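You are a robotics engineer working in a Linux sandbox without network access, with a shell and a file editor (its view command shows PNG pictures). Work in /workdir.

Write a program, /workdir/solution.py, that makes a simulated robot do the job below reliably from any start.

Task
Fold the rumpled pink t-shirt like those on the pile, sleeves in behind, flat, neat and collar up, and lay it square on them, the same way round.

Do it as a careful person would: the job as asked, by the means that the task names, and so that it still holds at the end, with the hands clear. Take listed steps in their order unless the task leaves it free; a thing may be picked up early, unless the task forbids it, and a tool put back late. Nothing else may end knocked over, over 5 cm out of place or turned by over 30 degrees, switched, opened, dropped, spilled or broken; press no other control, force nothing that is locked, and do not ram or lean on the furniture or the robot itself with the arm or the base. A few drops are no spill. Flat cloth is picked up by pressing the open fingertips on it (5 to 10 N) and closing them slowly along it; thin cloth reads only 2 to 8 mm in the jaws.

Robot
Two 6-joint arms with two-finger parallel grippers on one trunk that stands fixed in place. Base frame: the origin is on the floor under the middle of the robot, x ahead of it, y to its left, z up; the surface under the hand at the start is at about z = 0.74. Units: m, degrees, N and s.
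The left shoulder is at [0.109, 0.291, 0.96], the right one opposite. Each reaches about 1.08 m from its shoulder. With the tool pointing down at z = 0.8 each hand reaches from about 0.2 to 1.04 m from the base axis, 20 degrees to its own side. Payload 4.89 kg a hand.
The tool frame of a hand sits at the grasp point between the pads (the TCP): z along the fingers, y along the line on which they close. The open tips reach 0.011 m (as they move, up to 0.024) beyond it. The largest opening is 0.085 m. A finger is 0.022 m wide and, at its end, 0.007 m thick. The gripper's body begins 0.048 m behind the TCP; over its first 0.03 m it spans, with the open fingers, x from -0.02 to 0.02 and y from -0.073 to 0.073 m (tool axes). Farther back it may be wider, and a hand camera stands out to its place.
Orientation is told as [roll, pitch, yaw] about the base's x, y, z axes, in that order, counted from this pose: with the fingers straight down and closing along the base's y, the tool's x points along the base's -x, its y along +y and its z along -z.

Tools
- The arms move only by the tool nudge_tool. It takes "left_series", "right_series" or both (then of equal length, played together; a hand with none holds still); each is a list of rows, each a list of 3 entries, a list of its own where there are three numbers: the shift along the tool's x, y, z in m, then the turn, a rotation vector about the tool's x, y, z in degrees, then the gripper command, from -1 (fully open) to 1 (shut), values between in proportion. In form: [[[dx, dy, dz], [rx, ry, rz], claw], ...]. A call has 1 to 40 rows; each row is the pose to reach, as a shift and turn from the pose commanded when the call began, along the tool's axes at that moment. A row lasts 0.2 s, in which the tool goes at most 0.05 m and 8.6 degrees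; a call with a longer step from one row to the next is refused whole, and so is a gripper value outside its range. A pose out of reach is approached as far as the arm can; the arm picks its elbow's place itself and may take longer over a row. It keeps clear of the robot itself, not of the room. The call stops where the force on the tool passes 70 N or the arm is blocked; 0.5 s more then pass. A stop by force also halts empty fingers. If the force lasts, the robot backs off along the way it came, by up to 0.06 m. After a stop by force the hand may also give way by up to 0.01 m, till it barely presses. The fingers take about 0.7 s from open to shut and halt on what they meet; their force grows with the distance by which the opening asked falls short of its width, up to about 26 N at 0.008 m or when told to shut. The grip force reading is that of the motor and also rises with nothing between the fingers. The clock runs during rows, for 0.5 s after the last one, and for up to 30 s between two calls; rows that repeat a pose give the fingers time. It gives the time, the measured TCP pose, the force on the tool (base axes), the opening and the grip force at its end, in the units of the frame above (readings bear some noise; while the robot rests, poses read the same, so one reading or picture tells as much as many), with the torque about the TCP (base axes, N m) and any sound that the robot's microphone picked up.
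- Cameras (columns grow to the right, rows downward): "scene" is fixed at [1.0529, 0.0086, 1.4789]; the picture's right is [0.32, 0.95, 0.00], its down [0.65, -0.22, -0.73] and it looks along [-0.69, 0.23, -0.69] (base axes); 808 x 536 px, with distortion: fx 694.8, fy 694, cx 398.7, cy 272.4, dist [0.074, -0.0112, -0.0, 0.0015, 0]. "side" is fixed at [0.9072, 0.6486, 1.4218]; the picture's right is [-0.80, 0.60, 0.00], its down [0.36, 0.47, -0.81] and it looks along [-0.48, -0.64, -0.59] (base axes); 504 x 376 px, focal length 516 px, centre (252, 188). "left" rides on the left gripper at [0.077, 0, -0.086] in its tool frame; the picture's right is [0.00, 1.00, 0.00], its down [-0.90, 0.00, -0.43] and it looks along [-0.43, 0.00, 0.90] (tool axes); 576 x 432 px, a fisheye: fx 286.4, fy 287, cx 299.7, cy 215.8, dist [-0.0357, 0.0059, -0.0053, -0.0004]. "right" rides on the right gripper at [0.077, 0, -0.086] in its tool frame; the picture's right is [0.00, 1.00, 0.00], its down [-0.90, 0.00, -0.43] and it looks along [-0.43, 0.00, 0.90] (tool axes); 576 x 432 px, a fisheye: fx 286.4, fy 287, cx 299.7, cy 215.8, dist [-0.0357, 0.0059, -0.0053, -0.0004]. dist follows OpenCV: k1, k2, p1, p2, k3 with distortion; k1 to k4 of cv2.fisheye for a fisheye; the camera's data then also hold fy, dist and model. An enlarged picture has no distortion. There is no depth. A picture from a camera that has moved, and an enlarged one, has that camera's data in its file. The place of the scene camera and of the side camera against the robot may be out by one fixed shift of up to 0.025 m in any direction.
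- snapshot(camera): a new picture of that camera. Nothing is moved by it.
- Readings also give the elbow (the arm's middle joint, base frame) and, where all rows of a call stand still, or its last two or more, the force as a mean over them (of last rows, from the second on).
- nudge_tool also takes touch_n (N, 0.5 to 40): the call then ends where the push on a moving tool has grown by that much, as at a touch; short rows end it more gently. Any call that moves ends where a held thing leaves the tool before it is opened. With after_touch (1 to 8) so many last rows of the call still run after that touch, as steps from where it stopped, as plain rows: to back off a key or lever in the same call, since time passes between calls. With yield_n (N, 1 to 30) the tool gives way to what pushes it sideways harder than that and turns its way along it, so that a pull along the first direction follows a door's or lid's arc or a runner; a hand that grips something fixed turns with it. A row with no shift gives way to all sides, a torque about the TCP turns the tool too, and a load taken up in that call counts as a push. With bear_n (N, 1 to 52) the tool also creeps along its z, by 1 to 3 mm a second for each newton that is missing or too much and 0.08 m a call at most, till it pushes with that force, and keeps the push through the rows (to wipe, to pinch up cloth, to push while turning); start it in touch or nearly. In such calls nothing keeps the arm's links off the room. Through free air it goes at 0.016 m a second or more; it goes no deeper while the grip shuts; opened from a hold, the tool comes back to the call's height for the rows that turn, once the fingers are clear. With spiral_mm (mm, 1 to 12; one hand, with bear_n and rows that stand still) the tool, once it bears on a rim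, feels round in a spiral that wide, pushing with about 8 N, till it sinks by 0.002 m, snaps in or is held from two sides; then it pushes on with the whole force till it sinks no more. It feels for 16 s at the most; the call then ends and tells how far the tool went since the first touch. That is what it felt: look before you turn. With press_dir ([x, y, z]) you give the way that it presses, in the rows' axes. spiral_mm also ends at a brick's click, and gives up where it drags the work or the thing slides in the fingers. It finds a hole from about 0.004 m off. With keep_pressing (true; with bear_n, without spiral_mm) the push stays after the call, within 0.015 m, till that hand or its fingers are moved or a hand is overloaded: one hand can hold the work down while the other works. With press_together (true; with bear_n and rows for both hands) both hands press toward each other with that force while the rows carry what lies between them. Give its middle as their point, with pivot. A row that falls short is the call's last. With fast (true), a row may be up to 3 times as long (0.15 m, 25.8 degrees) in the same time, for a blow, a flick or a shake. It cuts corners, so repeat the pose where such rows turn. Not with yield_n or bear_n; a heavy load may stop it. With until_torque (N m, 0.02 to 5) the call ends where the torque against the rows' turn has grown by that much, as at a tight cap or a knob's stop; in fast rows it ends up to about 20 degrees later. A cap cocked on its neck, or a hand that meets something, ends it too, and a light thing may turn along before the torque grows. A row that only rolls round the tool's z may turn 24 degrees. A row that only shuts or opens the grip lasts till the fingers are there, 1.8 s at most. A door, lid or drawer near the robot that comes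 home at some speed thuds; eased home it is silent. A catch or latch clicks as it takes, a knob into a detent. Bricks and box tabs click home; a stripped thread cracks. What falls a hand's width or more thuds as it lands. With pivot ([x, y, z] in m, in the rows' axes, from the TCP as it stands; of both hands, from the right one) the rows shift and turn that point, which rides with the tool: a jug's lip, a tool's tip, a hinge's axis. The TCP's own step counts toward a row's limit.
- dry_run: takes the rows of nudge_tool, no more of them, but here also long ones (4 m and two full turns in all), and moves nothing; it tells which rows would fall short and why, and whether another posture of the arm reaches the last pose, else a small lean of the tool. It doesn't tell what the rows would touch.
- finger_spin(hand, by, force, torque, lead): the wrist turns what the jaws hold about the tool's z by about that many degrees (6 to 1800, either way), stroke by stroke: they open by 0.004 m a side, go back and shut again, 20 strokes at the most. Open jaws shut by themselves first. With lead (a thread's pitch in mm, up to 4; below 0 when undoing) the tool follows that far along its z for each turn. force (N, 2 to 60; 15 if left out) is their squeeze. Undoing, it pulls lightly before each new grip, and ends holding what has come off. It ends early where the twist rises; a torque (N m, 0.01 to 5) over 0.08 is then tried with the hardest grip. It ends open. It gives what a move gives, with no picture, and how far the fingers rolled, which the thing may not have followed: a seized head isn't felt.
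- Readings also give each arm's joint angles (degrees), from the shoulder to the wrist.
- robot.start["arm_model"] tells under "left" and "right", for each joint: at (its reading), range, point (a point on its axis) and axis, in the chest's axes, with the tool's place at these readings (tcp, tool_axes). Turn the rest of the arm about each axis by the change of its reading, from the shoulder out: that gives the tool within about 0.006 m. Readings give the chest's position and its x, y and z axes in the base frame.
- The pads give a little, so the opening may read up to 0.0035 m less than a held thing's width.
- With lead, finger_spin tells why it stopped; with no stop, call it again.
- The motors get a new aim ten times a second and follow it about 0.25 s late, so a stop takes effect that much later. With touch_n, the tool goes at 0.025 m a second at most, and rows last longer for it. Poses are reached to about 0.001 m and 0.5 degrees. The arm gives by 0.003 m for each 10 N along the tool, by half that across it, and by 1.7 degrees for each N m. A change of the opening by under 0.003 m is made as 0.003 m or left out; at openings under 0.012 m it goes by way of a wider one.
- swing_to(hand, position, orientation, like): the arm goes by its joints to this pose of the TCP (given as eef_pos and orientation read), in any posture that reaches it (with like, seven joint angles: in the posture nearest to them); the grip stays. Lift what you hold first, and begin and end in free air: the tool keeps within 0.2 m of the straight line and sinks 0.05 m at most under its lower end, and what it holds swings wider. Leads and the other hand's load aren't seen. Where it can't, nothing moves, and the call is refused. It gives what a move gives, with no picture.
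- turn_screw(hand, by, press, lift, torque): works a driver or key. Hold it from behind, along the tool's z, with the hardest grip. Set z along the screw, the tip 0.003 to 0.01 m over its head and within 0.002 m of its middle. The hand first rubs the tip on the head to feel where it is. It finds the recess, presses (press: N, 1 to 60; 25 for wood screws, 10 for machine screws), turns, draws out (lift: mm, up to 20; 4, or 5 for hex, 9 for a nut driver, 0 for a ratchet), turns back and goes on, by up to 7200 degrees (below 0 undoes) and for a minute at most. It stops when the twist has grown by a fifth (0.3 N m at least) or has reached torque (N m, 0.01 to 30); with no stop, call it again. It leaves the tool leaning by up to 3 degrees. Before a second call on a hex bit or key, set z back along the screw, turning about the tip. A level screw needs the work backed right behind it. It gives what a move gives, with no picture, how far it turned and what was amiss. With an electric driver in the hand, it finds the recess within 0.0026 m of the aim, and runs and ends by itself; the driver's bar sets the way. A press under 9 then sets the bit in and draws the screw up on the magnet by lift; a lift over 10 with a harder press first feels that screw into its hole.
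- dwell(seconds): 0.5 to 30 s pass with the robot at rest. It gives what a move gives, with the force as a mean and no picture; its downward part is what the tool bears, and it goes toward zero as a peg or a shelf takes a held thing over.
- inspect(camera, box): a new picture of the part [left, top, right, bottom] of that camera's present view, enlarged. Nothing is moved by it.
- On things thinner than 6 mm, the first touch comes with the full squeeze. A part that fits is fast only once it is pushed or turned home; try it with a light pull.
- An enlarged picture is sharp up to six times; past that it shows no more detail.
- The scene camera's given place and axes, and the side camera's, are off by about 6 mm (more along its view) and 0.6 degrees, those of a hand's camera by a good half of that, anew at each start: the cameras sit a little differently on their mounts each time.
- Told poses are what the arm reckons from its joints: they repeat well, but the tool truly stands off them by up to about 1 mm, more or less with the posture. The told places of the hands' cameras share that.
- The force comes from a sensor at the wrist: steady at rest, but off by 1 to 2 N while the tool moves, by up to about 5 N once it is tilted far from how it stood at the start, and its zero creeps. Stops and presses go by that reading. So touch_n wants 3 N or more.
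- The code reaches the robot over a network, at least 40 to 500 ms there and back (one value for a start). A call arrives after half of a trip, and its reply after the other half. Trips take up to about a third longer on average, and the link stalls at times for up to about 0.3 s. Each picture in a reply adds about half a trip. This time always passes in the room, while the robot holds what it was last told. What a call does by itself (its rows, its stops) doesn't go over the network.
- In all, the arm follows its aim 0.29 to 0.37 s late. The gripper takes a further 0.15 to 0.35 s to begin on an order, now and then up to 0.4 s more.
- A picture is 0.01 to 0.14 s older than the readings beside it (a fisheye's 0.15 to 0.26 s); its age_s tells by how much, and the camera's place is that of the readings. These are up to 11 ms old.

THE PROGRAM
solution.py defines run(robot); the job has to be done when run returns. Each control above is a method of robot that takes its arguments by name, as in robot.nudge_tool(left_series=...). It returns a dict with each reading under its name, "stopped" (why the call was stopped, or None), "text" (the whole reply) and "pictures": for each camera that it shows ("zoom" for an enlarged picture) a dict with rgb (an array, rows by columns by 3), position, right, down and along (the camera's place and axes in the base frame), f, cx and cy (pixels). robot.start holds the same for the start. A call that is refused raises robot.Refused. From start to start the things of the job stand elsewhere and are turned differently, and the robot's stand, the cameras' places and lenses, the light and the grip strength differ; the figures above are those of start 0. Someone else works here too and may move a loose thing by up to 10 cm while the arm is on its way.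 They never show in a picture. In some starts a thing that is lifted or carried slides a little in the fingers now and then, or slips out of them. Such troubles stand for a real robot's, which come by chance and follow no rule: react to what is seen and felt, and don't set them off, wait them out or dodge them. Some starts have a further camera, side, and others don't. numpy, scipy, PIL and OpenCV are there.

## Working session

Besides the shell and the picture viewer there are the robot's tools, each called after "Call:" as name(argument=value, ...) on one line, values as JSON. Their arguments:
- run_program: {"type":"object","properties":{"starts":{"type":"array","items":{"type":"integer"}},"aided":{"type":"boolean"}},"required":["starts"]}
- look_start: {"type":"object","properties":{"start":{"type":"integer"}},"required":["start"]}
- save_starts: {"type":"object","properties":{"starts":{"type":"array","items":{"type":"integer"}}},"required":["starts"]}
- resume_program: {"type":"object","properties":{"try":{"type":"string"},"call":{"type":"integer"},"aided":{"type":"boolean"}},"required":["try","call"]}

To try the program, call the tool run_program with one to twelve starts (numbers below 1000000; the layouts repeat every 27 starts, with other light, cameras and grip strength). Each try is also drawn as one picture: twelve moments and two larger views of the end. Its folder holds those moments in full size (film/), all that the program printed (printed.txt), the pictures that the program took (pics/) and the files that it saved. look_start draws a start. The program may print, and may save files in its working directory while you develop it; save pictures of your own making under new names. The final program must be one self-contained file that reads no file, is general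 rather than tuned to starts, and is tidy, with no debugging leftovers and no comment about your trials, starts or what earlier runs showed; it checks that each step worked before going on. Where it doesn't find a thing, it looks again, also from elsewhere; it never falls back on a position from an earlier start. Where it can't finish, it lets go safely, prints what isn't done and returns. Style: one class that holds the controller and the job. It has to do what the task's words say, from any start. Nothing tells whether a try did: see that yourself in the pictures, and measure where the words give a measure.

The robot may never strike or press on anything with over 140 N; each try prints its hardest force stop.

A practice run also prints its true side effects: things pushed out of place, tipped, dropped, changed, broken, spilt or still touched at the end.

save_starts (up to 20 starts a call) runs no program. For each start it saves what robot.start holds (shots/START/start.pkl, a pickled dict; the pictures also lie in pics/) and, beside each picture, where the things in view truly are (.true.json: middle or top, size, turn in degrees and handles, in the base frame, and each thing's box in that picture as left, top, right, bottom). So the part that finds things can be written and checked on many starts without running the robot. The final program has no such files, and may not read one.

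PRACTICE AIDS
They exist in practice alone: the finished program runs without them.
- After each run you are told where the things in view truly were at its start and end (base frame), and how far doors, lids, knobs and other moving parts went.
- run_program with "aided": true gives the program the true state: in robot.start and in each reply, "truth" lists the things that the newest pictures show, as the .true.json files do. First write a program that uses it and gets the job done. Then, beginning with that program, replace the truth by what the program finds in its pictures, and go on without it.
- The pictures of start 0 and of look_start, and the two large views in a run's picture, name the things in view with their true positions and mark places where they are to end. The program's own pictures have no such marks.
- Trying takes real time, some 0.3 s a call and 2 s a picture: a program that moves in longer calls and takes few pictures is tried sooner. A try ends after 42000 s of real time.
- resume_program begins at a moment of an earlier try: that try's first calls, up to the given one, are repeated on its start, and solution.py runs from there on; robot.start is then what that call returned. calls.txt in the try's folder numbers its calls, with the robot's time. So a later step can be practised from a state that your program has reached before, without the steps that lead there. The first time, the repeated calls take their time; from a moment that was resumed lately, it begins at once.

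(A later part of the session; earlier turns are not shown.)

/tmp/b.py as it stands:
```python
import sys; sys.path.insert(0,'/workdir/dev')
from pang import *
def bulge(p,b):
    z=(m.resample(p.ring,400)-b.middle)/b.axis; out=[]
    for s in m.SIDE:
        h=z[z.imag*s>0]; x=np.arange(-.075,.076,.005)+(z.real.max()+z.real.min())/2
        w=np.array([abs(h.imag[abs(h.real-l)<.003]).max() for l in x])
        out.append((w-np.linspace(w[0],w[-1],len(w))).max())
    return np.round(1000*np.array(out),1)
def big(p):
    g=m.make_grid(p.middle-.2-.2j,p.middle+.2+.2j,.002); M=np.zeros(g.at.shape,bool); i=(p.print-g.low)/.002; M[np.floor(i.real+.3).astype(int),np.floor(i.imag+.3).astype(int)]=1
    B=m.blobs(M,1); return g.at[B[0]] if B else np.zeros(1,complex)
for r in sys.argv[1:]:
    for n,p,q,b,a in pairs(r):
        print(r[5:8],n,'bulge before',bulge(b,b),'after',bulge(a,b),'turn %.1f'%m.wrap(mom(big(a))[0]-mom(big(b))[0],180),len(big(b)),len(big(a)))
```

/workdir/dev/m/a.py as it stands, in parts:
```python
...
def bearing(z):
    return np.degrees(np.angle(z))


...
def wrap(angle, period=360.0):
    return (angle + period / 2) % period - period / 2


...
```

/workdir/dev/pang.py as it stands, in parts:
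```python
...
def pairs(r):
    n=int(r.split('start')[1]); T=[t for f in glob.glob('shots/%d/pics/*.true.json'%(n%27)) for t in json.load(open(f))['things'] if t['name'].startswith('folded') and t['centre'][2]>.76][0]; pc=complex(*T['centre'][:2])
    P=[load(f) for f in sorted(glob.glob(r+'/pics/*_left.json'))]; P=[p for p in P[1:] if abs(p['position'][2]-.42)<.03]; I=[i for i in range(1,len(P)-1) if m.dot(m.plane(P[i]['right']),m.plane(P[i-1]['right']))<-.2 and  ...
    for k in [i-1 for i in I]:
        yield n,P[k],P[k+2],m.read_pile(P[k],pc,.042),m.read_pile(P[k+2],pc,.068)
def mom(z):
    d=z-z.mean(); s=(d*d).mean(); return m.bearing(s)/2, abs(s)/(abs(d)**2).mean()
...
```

View /workdir/pics/a.png

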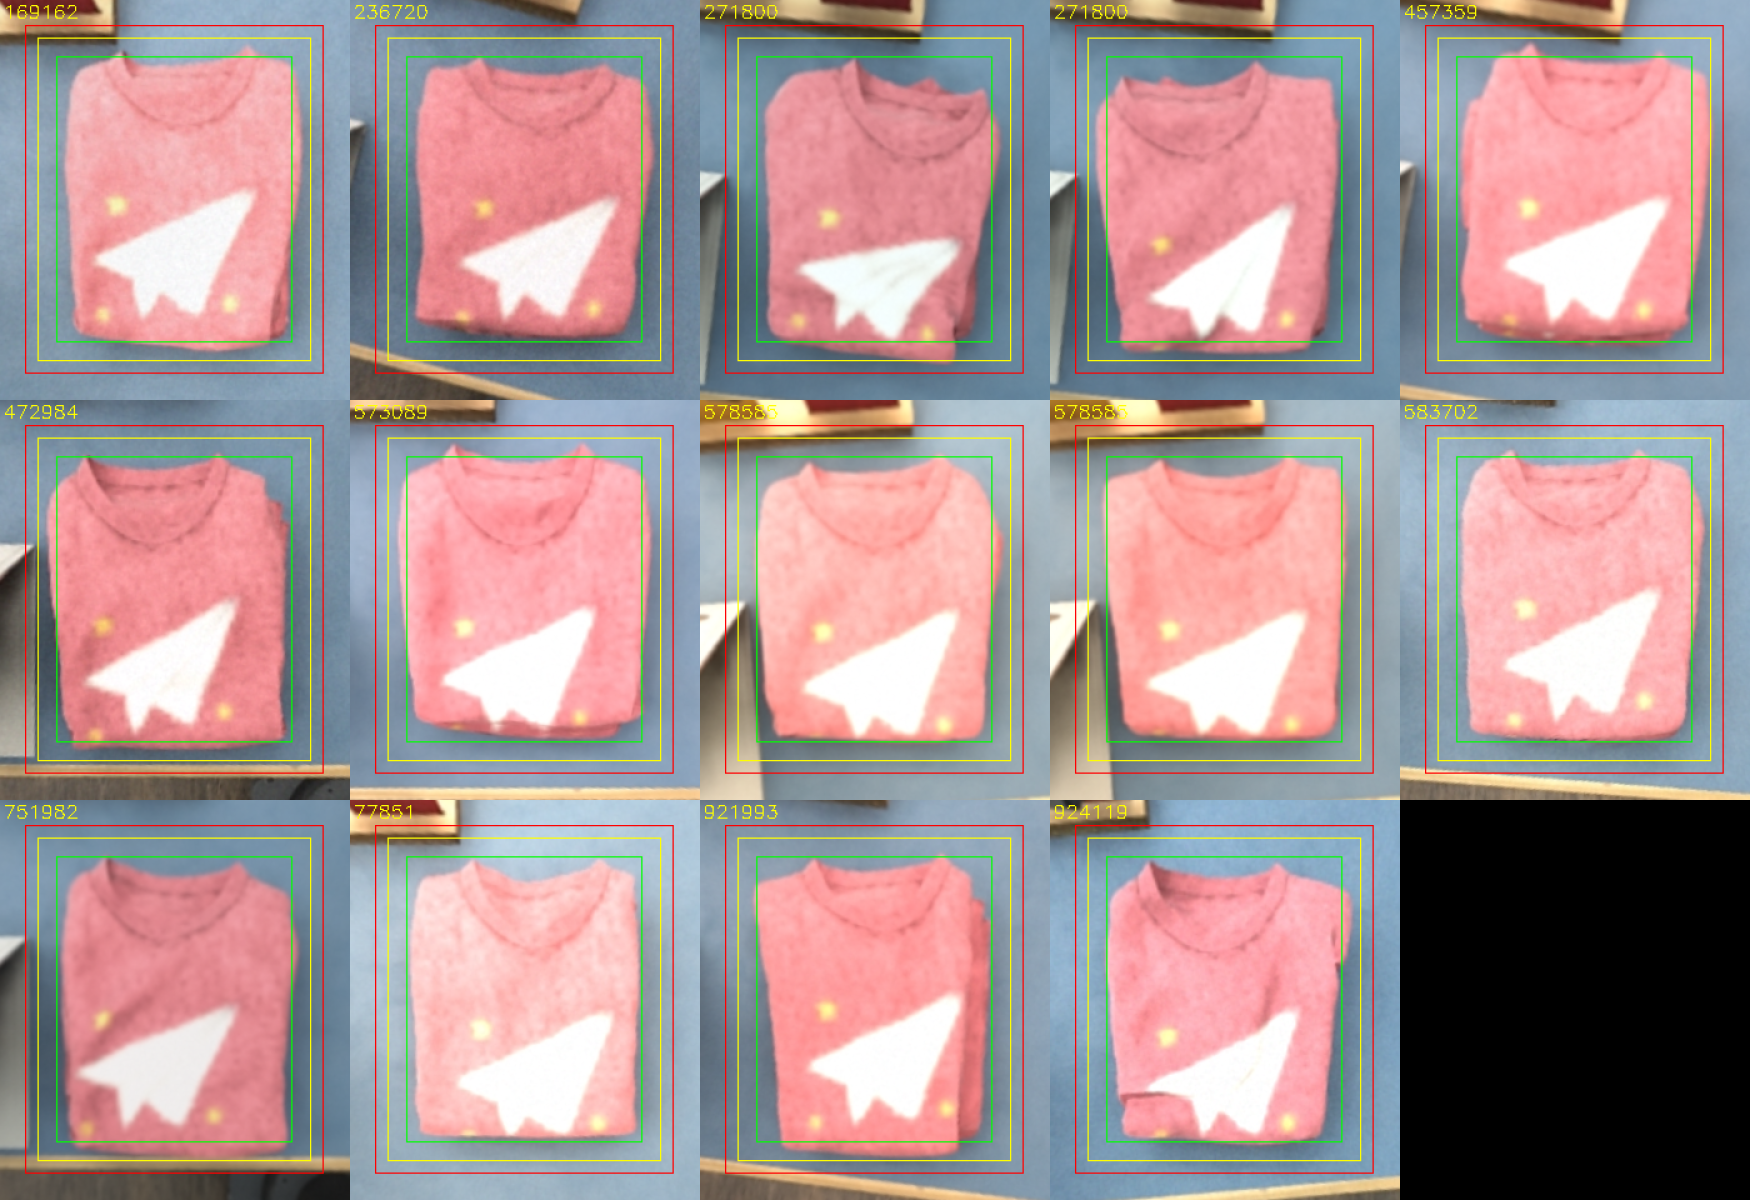

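```bash
cd /workdir && ls runs/030_start271800 runs/030_start271800/film; cat runs/030_start271800/printed.txt; ls runs/030_start271800/pics | tail -12; ls dev; cat shots/18/pics/*scene.true.json | head -80
```

```text
runs/030_start271800:
calls.txt
film
film.png
pics
printed.txt
solution.py

runs/030_start271800/film:
00_0s.png
01_26s.png
02_54s.png
03_85s.png
04_111s.png
05_143s.png
06_181s.png
07_229s.png
08_287s.png
09_383s.png
10_475s.png
11_564s.png
Starting again, as the shirt does not lie square on the pile
The shirt lies folded on the pile.
271_left.json
271_left.png
273_left.json
273_left.png
278_left.json
278_left.png
279_right.json
279_right.png
288_right.json
288_right.png
294_left.json
294_left.png
after.py
cal.py
chk.py
chk2.py
cmpcol.pkl
cmpcol.py
cmpsee.py
core.py
corner.py
cv2v.py
devs.py
e1.py
e2.py
e3.py
e4.py
fake.py
fake2.py
fake3.py
fake4.py
fin.py
fin2.py
fin3.py
final_016.py
final_017.py
final_018.py
final_019.py
final_022.py
final_027.py
final_029.py
final_030.py
finals.pkl
fit.py
flats.pkl
flats.py
four.py
geo.py
hang.py
hi.py
hi2.py
ids.txt
keep_solution.py
knuckle.py
land.py
last.py
lib.py
m
m011
m012
m013
m014
m015
m016
m017
m018
m019
mc.py
mont.py
near.py
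neck.py
p1.py
p2.py
p3.py
packets.py
pang.py
peek.py
pr.py
proj.py
pv.py
reach.py
reg.py
reg2.py
rep.py
rep2.py
roll.py
roll2.py
roll3.py
sc.py
score.py
seq.py
seq2.py
sol_011.py
sol_012.py
sol_013.py
sol_014.py
sol_015.py
sol_016dev.py
st.py
st17.py
stages.py
step.py
t1.py
t10.py
t2.py
t3.py
t4.py
t5.py
t6.py
t7.py
t8.py
t9.py
tint.pkl
tint.py
tips.py
tv.py
whites.py
{"time_s": 0.0, "things": [{"name": "pink t-shirt", "centre": [0.466, -0.105, 0.77], "corners": [[0.54, -0.172, 0.79], [0.512, 0.016, 0.758], [0.367, -0.061, 0.742], [0.397, -0.176, 0.775]], "top_z": 0.818, "own_corners": [[0.433, -0.089, 0.741], [0.449, -0.033, 0.742], [0.427, -0.067, 0.763], [0.5, -0.108, 0.741]], "lies_open": 0.21, "neck": [0.507, -0.045, 0.743], "box": [383, 402, 600, 535]}, {"name": "star pane", "centre": [0.597, 0.247, 0.798], "size": [0.079, 0.002, 0.104], "yaw": 90.0, "tilt": 3, "foot_top_z": [0.746, 0.85]}, {"name": "moon pane", "centre": [0.683, 0.247, 0.798], "size": [0.079, 0.002, 0.104], "yaw": 90.0, "tilt": 3, "foot_top_z": [0.746, 0.85]}, {"name": "folded pink t-shirt", "centre": [0.425, 0.221, 0.771], "size": [0.189, 0.229, 0.021], "yaw": -84.0, "tilt": 0, "foot_top_z": [0.761, 0.782], "box": [664, 376, 817, 551]}, {"name": "folded pink t-shirt", "centre": [0.427, 0.216, 0.75], "size": [0.189, 0.229, 0.021], "yaw": -87.0, "tilt": 0, "foot_top_z": [0.738, 0.762], "box": [656, 388, 817, 551]}, {"name": "pane rack", "centre": [0.64, 0.305, 0.751], "size": [0.216, 0.116, 0.022], "yaw": 90.0, "tilt": 0, "foot_top_z": [0.74, 0.762]}, {"name": "house pane", "centre": [0.597, 0.363, 0.798], "size": [0.079, 0.002, 0.104], "yaw": 90.0, "tilt": 3, "foot_top_z": [0.746, 0.85]}]}
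```

```bash
cd /workdir && for f in pang step rep packets stages land; do echo "=== $f"; cat dev/$f.py; done; cat mk.sh; tail -22 runs/030_start271800/calls.txt | cut -c1-260
```

```text
=== pang
"""Print's turn before and after."""
import sys,glob,json,numpy as np,cv2; sys.path.insert(0,'/workdir/dev'); from mont import mont; from stages import m
def load(f):
    p=json.load(open(f)); p={k:np.array(v) if isinstance(v,list) else v for k,v in p.items()}; p['position']=p['position']-[0,0,.74]; p['rgb']=cv2.imread(f[:-4]+'png')[...,::-1].copy(); return p
def pairs(r):
    n=int(r.split('start')[1]); T=[t for f in glob.glob('shots/%d/pics/*.true.json'%(n%27)) for t in json.load(open(f))['things'] if t['name'].startswith('folded') and t['centre'][2]>.76][0]; pc=complex(*T['centre'][:2])
    P=[load(f) for f in sorted(glob.glob(r+'/pics/*_left.json'))]; P=[p for p in P[1:] if abs(p['position'][2]-.42)<.03]; I=[i for i in range(1,len(P)-1) if m.dot(m.plane(P[i]['right']),m.plane(P[i-1]['right']))<-.2 and m.dot(m.plane(P[i]['right']),m.plane(P[i+1]['right']))<-.2]
    for k in [i-1 for i in I]:
        yield n,P[k],P[k+2],m.read_pile(P[k],pc,.042),m.read_pile(P[k+2],pc,.068)
def mom(z):
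    d=z-z.mean(); s=(d*d).mean(); return m.bearing(s)/2, abs(s)/(abs(d)**2).mean()
if __name__=='__main__':
  for r in sys.argv[1:]:
    for n,p,q,b,a in pairs(r):
        (t0,e0),(t1,e1)=mom(b.print),mom(a.print)
        print(r[5:8],n,'print n',len(b.print),len(a.print),'ecc %.2f %.2f'%(e0,e1),'before vs axis %.1f'%m.wrap(t0-m.bearing(b.axis),90),'turn %.1f'%m.wrap(t1-t0,180),'outline turn %.1f'%m.wrap(m.bearing(a.axis/b.axis),90))
=== step
import sys; sys.path.insert(0,'/workdir/dev')
from pang import *
def rim(pic,guess,top):
    grid = m.make_grid(guess - 0.28 - 0.28j, guess + 0.28 + 0.28j, 0.002)
    parts = m.blobs(m.opened(m.solid(m.colours(pic, grid.at, top - 0.014)[1], 2), 4), 6000)
    return m.outline(grid,min(parts, key=lambda part: abs(grid.at[part].mean() - guess)))
R=[]
for r in sys.argv[1:]:
    for n,p,q,b,a in pairs(r):
        z=(rim(q,b.middle,.068)-a.middle)/b.axis; H=(m.resample(a.ring,600)-a.middle)/b.axis; o=[]
        for s in m.SIDE:
            e=z[(z.imag*s>.072)&(z.real>0.01)]; h=m.resample(m.hull(e),300)
            h=h[(h.imag*s>.073)&(h.real>.011)]
            # depth of the outline inside the hull of this quarter, measured to the hull's outer part
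            P=m.hull(np.r_[e,.01+.03j*s,e.real.max()+.03j*s]); Pc=np.c_[P.real,P.imag].astype('f4')*1000
            notch=max(cv2.pointPolygonTest(Pc,(float(w.real*1000),float(w.imag*1000)),True) for w in e)/1000
            o+=[notch,0]
        ways=b.axis*np.array([1,1j,-1,-1j]); be=[round(1000*(m.dot(a.ring,w).max()-m.dot(b.ring,w).max())) for w in ways]
        R.append((max(o[0],o[2]),r[5:8],n,np.round(1000*np.array(o)),be,p,q,b))
R.sort(key=lambda t:-t[0]); ims=[]
for t in R[:15]:
    print(*t[1:5]); q,b=t[6:]; g=m.make_grid(-.16-.14j,.16+.14j,.001)
    im=m.top_view(q,b.middle+b.axis*(g.at+.004),.055)[::-1,::-1,::-1].copy(); cv2.putText(im,'%d %.1f'%(t[2],t[0]*1000),(2,14),0,.5,(0,255,255)); ims.append(im)
print(len(R),np.round(1000*np.percentile([t[0] for t in R],[25,50,75,90]),1))
mont([ims[i:i+5] for i in range(0,len(ims),5)],'/workdir/pics/a.png',400)
=== rep
"""Replays the second side fold's pinch on recorded pictures."""
import sys,json,glob,numpy as np,cv2; sys.path.insert(0,'/workdir/dev')
src=open('/workdir/dev/fake3.py').read(); exec(src[:src.index('    def snapshot')])
np.set_printoptions(legacy='1.25',suppress=True,precision=3,linewidth=200)
def raw(f):
    p=json.load(open(f)); p['rgb']=cv2.imread(f[:-4]+'png')[...,::-1].copy(); return p
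def setup(r):
    n=int(r.split('start')[1]); F=Fake(n%27); S=m.ShirtFolder(F)
    def pic(k):
        f=glob.glob(r+'/pics/%03d_*.json'%k)[0]; p=raw(f)
        return dict(p,position=S.local(p['position']),**{a:np.asarray(p[a])@S.axes for a in ('right','down','along')})
    assert S.read_table([pic(2),pic(3)])
    return F,S,pic
if __name__=='__main__':
    r=sys.argv[1]; F,S,pic=setup(r); a,b=map(int,sys.argv[2:4])
    if len(sys.argv)>4:
        S.set_pile(m.read_pile(pic(int(sys.argv[4])),S.pile.mean(),.042).ring)
    print('span',S.span,'mid',S.mid,'near',S.near)
    flat=S.see({0:pic(a),1:pic(a+1)}); o,ac,fl=m.flat_frame(flat,m.fit_pattern(flat,0)[1]); print(o,m.bearing(ac),fl,'left-most',flat.ring.imag.max())
    view=S.see({0:pic(b),1:pic(b+1)})
    S.move({h:[dict(pose=S.viewpoint(h,S.centre,.55,.2),give=m.AIMED)] for h in m.BOTH},.6)
    g=m.make_grid(0j,.5+.85j,.001); im=m.top_view(pic(b),g.at,.004).copy()
    px=lambda z:(int((z.imag)*1000),int(z.real*1000))
    cv2.polylines(im,[np.array([px(z) for z in S.pile])],True,(0,255,0),1)
    def pinch(grips,opening,**k):
        st,cost=S.stance(grips,opening); print(grips,'\n',st,cost,'\n',S.room(st))
        for h in m.BOTH:
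            balls,radii,_=m.arm_model(m.SIDE[h],S.shoulder(h),st[h])
            for q,rr in list(zip(balls,radii))[:10]:
                print(h,q,rr); cv2.circle(im,px(complex(*q[:2])),int(rr*1000),(255,255,0) if q[2]<.05 else (0,0,255),1)
        raise RuntimeError
    S.pinch=pinch
    try: S.fold_side(1,flat,view,o,ac)
    except RuntimeError: pass
    cv2.imwrite('/workdir/pics/a.png',im[::-1,::-1,::-1])
=== packets
"""The strip before the half fold and the packet after it, for each lay."""
import sys; sys.path.insert(0,'/workdir/dev')
from rep import *
from mont import mont
ims=[]
for r in sys.argv[2:]:
    F,S,pic=setup(r); ks=[int(f.split('/')[-1][:3]) for f in sorted(glob.glob(r+'/pics/*_left.json'))][1:]; P={k:pic(k) for k in ks}
    low=[k for k in ks if abs(P[k]['position'][2]-.42)<.03]
    I=[i for i in range(1,len(low)-1) if all(m.dot(m.plane(P[low[i]]['right']),m.plane(P[low[i+d]]['right']))<-.2 for d in(-1,1))]
    for i in I:
        k=ks[ks.index(low[i])+1]; j=ks[ks.index(low[i-1])-1]
        v=S.see({0:P[k]}); c=v.cloth.mean(); 
        g=m.make_grid(c-.14-.13j,c+(.36 if sys.argv[1]=='strip' else .14)+.13j,.001)
        im=m.top_view(P[j if sys.argv[1]=='strip' else k],g.at,.015)[::-1,::-1,::-1].astype('f4')
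        gr=im[...,1]; gr=np.clip(128+3*(gr-cv2.GaussianBlur(gr,(0,0),25)),0,255); im=np.dstack([gr]*3).astype('u1').copy()
        cv2.putText(im,r.split('start')[1],(2,14),0,.5,(0,255,255)); ims.append(im)
mont([ims[i:i+7] for i in range(0,len(ims),7)],'/workdir/pics/a.png',480 if sys.argv[1]=='strip' else 280)
=== stages
import sys,os,glob,pickle,importlib.util,numpy as np,cv2
sys.path.insert(0,'/workdir/dev'); from mont import mont
sp=importlib.util.spec_from_file_location('sol','/workdir/solution.py'); m=importlib.util.module_from_spec(sp); sp.loader.exec_module(m)
def view(f,wu,wv,h=.004,cam=0,c=None,cell=.001):
    d=pickle.load(open(f,'rb')); pic=d['pics'][min(cam,len(d['pics'])-1)]
    if c is None:
        k=m.plane(d['keys']); c=complex((k.real.max()+k.real.min())/2,(k.imag.max()+k.imag.min())/2)
    g=m.make_grid(c-complex(wu,wv)/2,c+complex(wu,wv)/2,cell); im=m.top_view(pic,g.at,h).copy()
    if d['keys'] is not None:
        for z,col in zip(m.plane(d['keys']),((255,0,0),(255,128,0),(0,0,255),(0,200,255),(255,255,0))):
            z=(z-g.low)/cell; cv2.circle(im,(int(z.imag),int(z.real)),3,col,-1)
    im=im[::-1,::-1,::-1].copy(); cv2.putText(im,f.split('_start')[-1][:8],(2,14),0,.5,(0,255,255)); return im
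if __name__=='__main__':
    rows=[]
    for d in sys.argv[1:]:
        fs=sorted(glob.glob(d+'/k*.pkl')); i=[k for k,f in enumerate(fs) if 'fold_side' in f][0]
        row=[view(fs[i-1],.48,.52)]
        for f in fs[i:]:
            if 'fold_side' in f: row.append(view(f,.48,.40 if len(row)==1 else .28))
            elif 'pile.pkl' in f and 'put_on' not in f:
                if f==fs[-1]: row.append(view(f,.34,.30,.045,c=pickle.load(open(f,'rb'))['pile'].mean()))
            else: 
                k=m.plane(pickle.load(open(f,'rb'))['keys']); row.append(view(f,.34,.30,.01,c=k[4]+.11))
        rows.append(row)
    mont(rows,'/workdir/pics/a.png',400)
=== land
import sys,json,glob,pickle,numpy as np
sys.path.insert(0,'/workdir/dev')
from fake3 import m,Fake,rect
np.set_printoptions(legacy='1.25',suppress=True,linewidth=200)
for n in range(27):
    f=Fake(n); S=m.ShirtFolder(f); S.origin=np.array([f.o.real,f.o.imag,.74]); S.axes=m.Rotation.from_euler('z',np.angle(f.turn)).as_matrix()
    c,ax=(f.pc-f.o)/f.turn,f.pa/f.turn; ax*=np.sign(ax.real); S.set_pile(rect(c,ax,.229,.189))
    S.neighbours=[(c+.14-.08j,c+1+1j,.13),(1j*(S.pile.imag.max()+.012),c+1+1j,.28)]
    out=[]
    for u,h,lean in ((.105,.245,30),(0.01,.135,38),(-.075,.074,45)):
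        w=np.array([[S.waypoint(np.zeros(7),c+(u+.06j*s)*ax,h,m.bearing(ax)+90,(lean+1j*p)*ax,0) for s,p in ((1,8),(-1,28))]])
        q,cost=S.relax(w,np.array([[[.002,.002,.001,10,8,30]]*2])); d=(q-w)[0]
        out.append('L%s R%s %2.0f/%2.0fmm r%.3f#%-2d'%(q[0,0,3:6].round().astype(int),q[0,1,3:6].round().astype(int),*(1000*np.linalg.norm(d[:,:3],axis=1)),S.room(q).min(),S.room(q).argmin()))
    print('%2d ax%3.0f'%(n,m.bearing(ax)),' | '.join(out))
#!/bin/bash
# mk.sh [final]
cd /workdir/dev/m
if [ "$1" = final ]; then cat a.py b.py c.py | grep -v '#dev$' > /workdir/solution.py; else cat a.py b.py c.py dbg.py "$@" > /workdir/solution.py; fi
228 513.5 s snapshot
229 516.2 s nudge_tool
230 516.4 s snapshot
231 519.1 s nudge_tool
232 522.4 s nudge_tool
233 523.9 s nudge_tool
234 526.7 s nudge_tool
235 527.0 s snapshot
236 527.4 s snapshot
237 531.0 s nudge_tool
238 533.8 s nudge_tool
239 537.0 s nudge_tool
240 541.1 s nudge_tool
241 544.6 s nudge_tool
242 546.5 s nudge_tool
243 549.0 s nudge_tool
244 549.2 s snapshot
245 551.3 s nudge_tool
246 560.7 s nudge_tool
247 562.3 s nudge_tool
248 563.8 s nudge_tool
249 564.0 s snapshot
```

```bash
cd /workdir && cat dev/fake3.py && cat dev/fake4.py && ls runs | cut -d_ -f1 | sort | uniq -c | tail -14 && cat > /tmp/st.py <<'E'
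import sys,pickle; sys.path.insert(0,'/workdir/dev')
from pang import *
from multiprocessing import Pool
def one(r):
    o=[]
    try:
        for n,p,q,b,a in pairs(r):
            (t0,e0),(t1,e1)=mom(b.print),mom(a.print)
            o.append((n%27,r[5:8],n,round(b.middle.real,2),round(b.middle.imag,2),round(m.bearing(b.axis)),round(m.wrap(t1-t0,180),1),np.round(1000*(a.print.mean()-b.print.mean())/b.axis),round(len(a.print)/len(b.print),2)))
    except Exception as e: print(r,e)
    return o
rs=[r for r in sorted(glob.glob('runs/0*')) if int(r[5:8])>=22]
R=sorted(sum(Pool(4).map(one,rs),[]),key=lambda t:(t[3],t[0],t[1]))
for t in R: print(*t)
E
python3 /tmp/st.py
```

```text
"""Kinematic stand-in with drawn pictures and scripted shirt states."""
import sys,os,json,glob,copy,pickle,time,importlib.util,numpy as np,cv2
from scipy.spatial.transform import Rotation as Ro
sp=importlib.util.spec_from_file_location('sol','/workdir/solution.py'); m=importlib.util.module_from_spec(sp); sp.loader.exec_module(m)
DOWN=m.DOWN
KNOWN={0:.44-.184j,1:.496-.128j,13:.492-.228j,14:.592-.276j,16:.258-.086j,2:.536-.328j,22:.192-.324j,25:.296-.324j,3:.281-.326j,4:.492-.524j,6:.436-.328j,9:.288-.324j}
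RING=m.whole(m.HEM,m.ARMPIT,m.CUFF,m.TIP,m.SHOULDER,m.COLLAR,m.NECK)
def rect(c,ax,l,w): return c+ax*np.array([l+1j*w,l-1j*w,-l-1j*w,-l+1j*w])/2
class Fake:
    class Refused(Exception): pass
    def __init__(s,n):
        s.start=pickle.load(open(f'/workdir/shots/{n}/start.pkl','rb')); s.st=copy.deepcopy(s.start); s.st['pictures']={}
        for f in glob.glob(f'/workdir/shots/{n}/pics/*.true.json'):
            for t in json.load(open(f))['things']:
                if t['name']=='folded pink t-shirt' and t['centre'][2]>0.76: s.pc,s.pa=complex(*t['centre'][:2]),m.along(t['yaw']+90)
                if t['name']=='pink t-shirt': s.heap=complex(*t['centre'][:2])
        s.turn=m.along(-45) if n==16 else 1
        s.o=KNOWN.get(n, s.pc-(.175+.70j))
        s.shirt=[rect(s.heap,m.along(20),.2,.1),rect(s.heap,m.along(70),.16,.09)]; s.white=None
        s.yaw={h:s.st[h+'_orientation'][2] for h in m.NAMES}; s.cpu=0
        r,c=np.mgrid[:432,:576]; P=s.start['pictures']['left']; z=(c-P['cx'])/P['f']+1j*(r-P['cy'])/P['fy']
        t=np.linspace(0,1.4,200); a=np.interp(abs(z),t*np.polyval([*P['dist'][::-1],1],t*t),t); z=z/np.maximum(abs(z),1e-9)*np.sin(a)
        s.rays=np.stack([z.real,z.imag,np.cos(a)],-1); s.P=P
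    def R(s,h): return Ro.from_euler('xyz',s.st[h+'_orientation'],degrees=True).as_matrix()@DOWN
    def nudge_tool(s,left_series=None,right_series=None,fast=False,touch_n=None):
        s.st['stopped']=None; s.st['text']=''
        if left_series and right_series: assert len(left_series)==len(right_series)
        for k,(h,rows) in enumerate((('left',left_series),('right',right_series))):
            if not rows: continue
            assert len(rows)<=40
            json.dumps(rows)
            p=np.zeros(3); r=Ro.identity(); R=s.R(h); p0=np.array(s.st[h+'_eef_pos'])
            for d,rv,c in rows:
                q=Ro.from_rotvec(rv,degrees=True)
                assert np.linalg.norm(np.array(d)-p)<=(0.15 if fast else 0.05),(d,p)
                assert np.degrees((r.inv()*q).magnitude())<=(25.8 if fast else 8.6)
                p=np.array(d); r=q
                s.yaw[h]+=m.wrap(Ro.from_matrix(R@r.as_matrix()@DOWN).as_euler('ZXY',degrees=True)[0]-s.yaw[h])
            e=p0+R@p
            if touch_n:
                s.st['stopped']='changed by'
                if e[2]<p0[2]-.02: e[2]=.7625+(.042 if abs(m.plane(e)-s.pc)<.1 else 0)
            s.st[h+'_eef_pos']=e.tolist()
            s.st[h+'_orientation']=Ro.from_matrix(R@r.as_matrix()@DOWN).as_euler('xyz',degrees=True).tolist()
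            s.st[h+'_grip_width']=max(0.003,(1-c)/2*0.085); n=len(rows)
            hd=m.bearing(m.plane(e)-.06-.42j*m.SIDE[k]); s.st[h+'_joint angles']=[-hd*m.SIDE[k],0,0,0,0,0,(s.yaw[h]-hd)*m.SIDE[k]]
        s.st['clock']+=0.2*n+0.8
        return copy.deepcopy(s.st)
    def snapshot(s,camera):
        if camera=='scene': return dict(s.st,pictures={camera:s.start['pictures'][camera]})
        R=s.R(camera); A=np.array([R@[0,1,0],R@[-.9036,0,-.4284],R@[-.4284,0,.9036]]); pos=s.st[camera+'_eef_pos']+R@m.CAMERA
        d=s.rays@A; g=m.make_grid(-.3-1.2j,1.6+1.4j,.002) if not hasattr(s,'g') else s.g; s.g=g
        rgb=np.full((432,576,3),(120,100,70),'u1')
        for polys,z,col in (([s.o+s.turn*np.array([0,.8,.8+1.4j,1.4j])],.74,(130,165,210)),(s.shirt,.744,(245,150,165)),(s.white or [],.744,(240,240,245)),
                            ([rect(s.pc,s.pa,.229,.189)],.772,(245,150,165)),([rect(s.pc-.06*s.pa,s.pa,.08,.07)],.772,(240,240,245))):
            hit=m.plane(pos+d*((z-pos[2])/np.minimum(d[...,2:],-.01)))
            for p in polys: rgb[m.lookup(g,m.fill(g,p),hit)]=col
        return dict(s.st,pictures={camera:dict(s.P,rgb=rgb,position=pos,right=A[0],down=A[1],along=A[2])})
def test(n):
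    f=Fake(n); S=m.ShirtFolder(f); W=lambda z:m.plane(S.origin)+z*m.plane(S.axes[:,0])
    def wrapf(name,before=None,after=None):
        g=getattr(S,name)
        def w(*a,**k):
            if before: before(*a,**k)
            r=g(*a,**k)
            if after: after(r,*a,**k)
            return r
        setattr(S,name,w)
    def string(hand):
        way=1j*S.forward*m.SIDE[hand]; f.shirt=[W(rect(S.centre-.02+.02*way,way,.36,.07))]
    wrapf('string_out',string)
    st=dict(k=0,up=True)
    def spread(ends,twists,gap,length,finish,draw,across=1j,**k):
        st['k']+=1; f.white=None; dense=m.resample(RING,200)
        if st['k']==1:
            lay=np.array([[S.near+.05,S.mid,0.75,2.4,0.0]]); z=m.laid(lay,dense)[0]; z+=S.near+.03-z.real.min(); f.shirt=[W(m.hull(z))]
            P=m.PATTERN; pts=P.grid.at[P.off_cloth==0]; z=m.laid(lay,pts)[0]; z+=S.near+.03-z.real.min()
            mask=np.zeros(S.grid.at.shape,bool); i=((z-S.grid.low)/.002); mask[i.real.astype(int),i.imag.astype(int).clip(0,460)]=1
            f.shirt=[W(m.outline(S.grid,m.solid(m.grown(mask,1),2)))]
        elif draw==-1 and length<.39:
            z=dense.real+1j*np.minimum(dense.imag,.36) if st['up'] else RING; T=lambda z:W(finish+(z-.36j)*1j); f.shirt=[T(z)]; st['T']=T; st['ring']=RING.copy(); f.white=[T(rect(.24j,1,.08,.05))] if st['up'] else None
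        else:
            T=lambda z:W(finish+(z-.018j)*1j*draw); f.shirt=[T(RING)]; st['T']=T; st['ring']=RING.copy()
            if draw!=1: st['up']=not st['up']
            f.white=[T(rect(.24j,1,.08,.05))] if st['up'] and draw==1 else None
    wrapf('spread',after=spread)
    def fold(r,arcs):
        st['f']=st.get('f',0)+1; z=m.resample(st['ring'],300)
        z={1:np.maximum(z.real,-.08-.05*z.imag)+1j*z.imag,2:np.minimum(z.real,.08+.05*z.imag)+1j*z.imag,3:z.real+1j*np.maximum(z.imag,.202)}[(st['f']-1)%3+1]
        st['ring']=z; f.shirt=[st['T'](z)]
    wrapf('fold_over',after=fold)
    wrapf('check_table',lambda:setattr(f,'shirt',[]))
    t=time.process_time(); S.run(); print(n,'clock %.0f cpu %.0f'%(f.st['clock'],time.process_time()-t),flush=True)
if __name__=='__main__':
    for n in sys.argv[1:]:
        d='/tmp/fake/'+n; os.system(f'rm -rf {d}; mkdir -p {d}'); os.chdir(d)
        try: test(int(n))
        except Exception:
            import traceback; print(n,traceback.format_exc()[-900:])
import sys; sys.path.insert(0,'/workdir/dev')
src=open('/workdir/dev/fake3.py').read(); exec(src[:src.index("if __name__")])
import traceback
P=m.ShirtFolder.plan
def plan(self,ways,speed,finer=1):
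    if finer>1: print('   finer in',[f.name for f in traceback.extract_stack()[-6:-2]])
    return P(self,ways,speed,finer)
m.ShirtFolder.plan=plan
for n in sys.argv[1:]:
    try: test(int(n))
    except Exception: print(n,traceback.format_exc()[-900:])
     12 017
     12 018
     12 019
     12 020
      1 021
     12 022
      1 023
      1 024
      1 025
      1 026
      1 027
     12 028
     12 029
     12 030
22 029 149575 0.34 0.35 0 -4.7 (-7-9j) 0.9
5 022 437054 0.38 0.32 0 -1.4 (11-2j) 0.96
5 030 751982 0.38 0.32 0 -3.5 (9+14j) 0.95
11 028 149483 0.39 0.19 17 4.3 (13+12j) 0.93
11 029 676820 0.4 0.19 15 6.4 (7+2j) 0.91
11 030 236720 0.4 0.19 15 -3.0 (12-10j) 0.96
18 022 167958 0.42 0.21 6 -2.2 (4+8j) 0.9
18 030 271800 0.42 0.22 6 -17.3 (-3-2j) 0.9
18 030 271800 0.42 0.22 6 8.8 (-1-1j) 0.92
25 022 68794 0.43 0.38 -1 4.2 (6+6j) 0.9
25 029 729997 0.43 0.38 0 -1.6 (5+26j) 0.96
25 029 729997 0.43 0.38 -1 -4.8 (23-14j) 0.94
25 030 472984 0.43 0.38 0 4.8 (7+7j) 0.96
3 022 353028 0.45 0.3 -14 25.3 (5-1j) 0.8
3 029 861114 0.45 0.31 -15 6.7 (-5-4j) 0.94
3 028 84702 0.46 0.3 -14 10.6 (5-6j) 0.94
3 028 84702 0.46 0.3 -15 0.8 (10-6j) 0.94
9 022 638613 0.47 0.33 6 5.8 (22+4j) 0.9
9 022 638613 0.47 0.33 6 -0.1 (20+8j) 0.94
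9 029 315963 0.47 0.32 5 2.8 (9+6j) 0.94
0 028 678348 0.59 0.51 0 -5.2 (5+2j) 0.94
24 022 456324 0.59 0.48 8 -3.5 (6-6j) 0.94
24 029 292434 0.59 0.47 8 -4.3 (17-8j) 0.99
24 030 921993 0.59 0.48 7 0.6 (14-7j) 0.97
12 028 309243 0.61 0.45 15 -1.6 (14-4j) 0.99
6 022 592251 0.62 0.36 9 -0.5 (18-4j) 0.95
6 030 457359 0.62 0.36 9 -2.6 (12-8j) 1.0
7 029 761488 0.62 0.33 2 -1.4 (11+10j) 0.93
7 030 169162 0.62 0.34 0 -0.8 (20+5j) 0.86
8 028 786680 0.62 0.51 2 -3.6 (6-2j) 0.95
26 022 818207 0.62 0.46 5 -2.4 (7-11j) 1.01
26 029 731024 0.62 0.46 4 1.7 (12-1j) 0.97
20 028 384635 0.63 0.52 -4 -0.4 (23-11j) 0.94
19 029 629821 0.64 0.49 4 0.3 (11+5j) 1.02
17 022 114875 0.65 0.19 -6 0.4 (10+1j) 0.9
17 030 924119 0.65 0.19 -5 4.2 (-1-7j) 0.87
23 022 275396 0.65 0.52 -1 0.9 (24+7j) 0.95
23 022 275396 0.65 0.52 -1 0.6 (14+5j) 0.92
23 028 890807 0.65 0.53 -1 -1.6 (22+7j) 0.92
1 028 688150 0.66 0.57 12 -0.0 (-1-2j) 0.86
4 028 246082 0.66 0.17 -1 6.8 (9-2j) 0.87
13 028 695020 0.66 0.41 0 1.4 (20-6j) 0.99
2 029 494264 0.72 0.39 -5 -0.1 (11-5j) 0.91
2 030 578585 0.72 0.39 -5 -0.1 -7j 1.08
2 030 578585 0.72 0.39 -5 -2.6 (2-3j) 0.96
10 022 503452 0.72 0.44 0 1.3 (11+1j) 0.94
10 030 77851 0.72 0.43 0 -0.8 (2-8j) 0.94
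21 029 202521 0.72 0.44 6 -1.4 (8-2j) 0.97
15 028 323448 0.74 0.47 -5 4.2 (-7-12j) 0.94
14 029 273146 0.75 0.36 0 -3.2 (-2-8j) 0.89
14 030 573089 0.75 0.36 0 -0.2 (4+1j) 0.95
16 022 240397 0.81 0.25 -40 6.1 (11+9j) 0.95
16 028 765304 0.81 0.25 -39 -0.2 (7+9j) 0.97
16 028 765304 0.82 0.25 -40 -2.4 (9-7j) 0.97
16 030 583702 0.82 0.26 -41 1.2 (19-5j) 0.94
```

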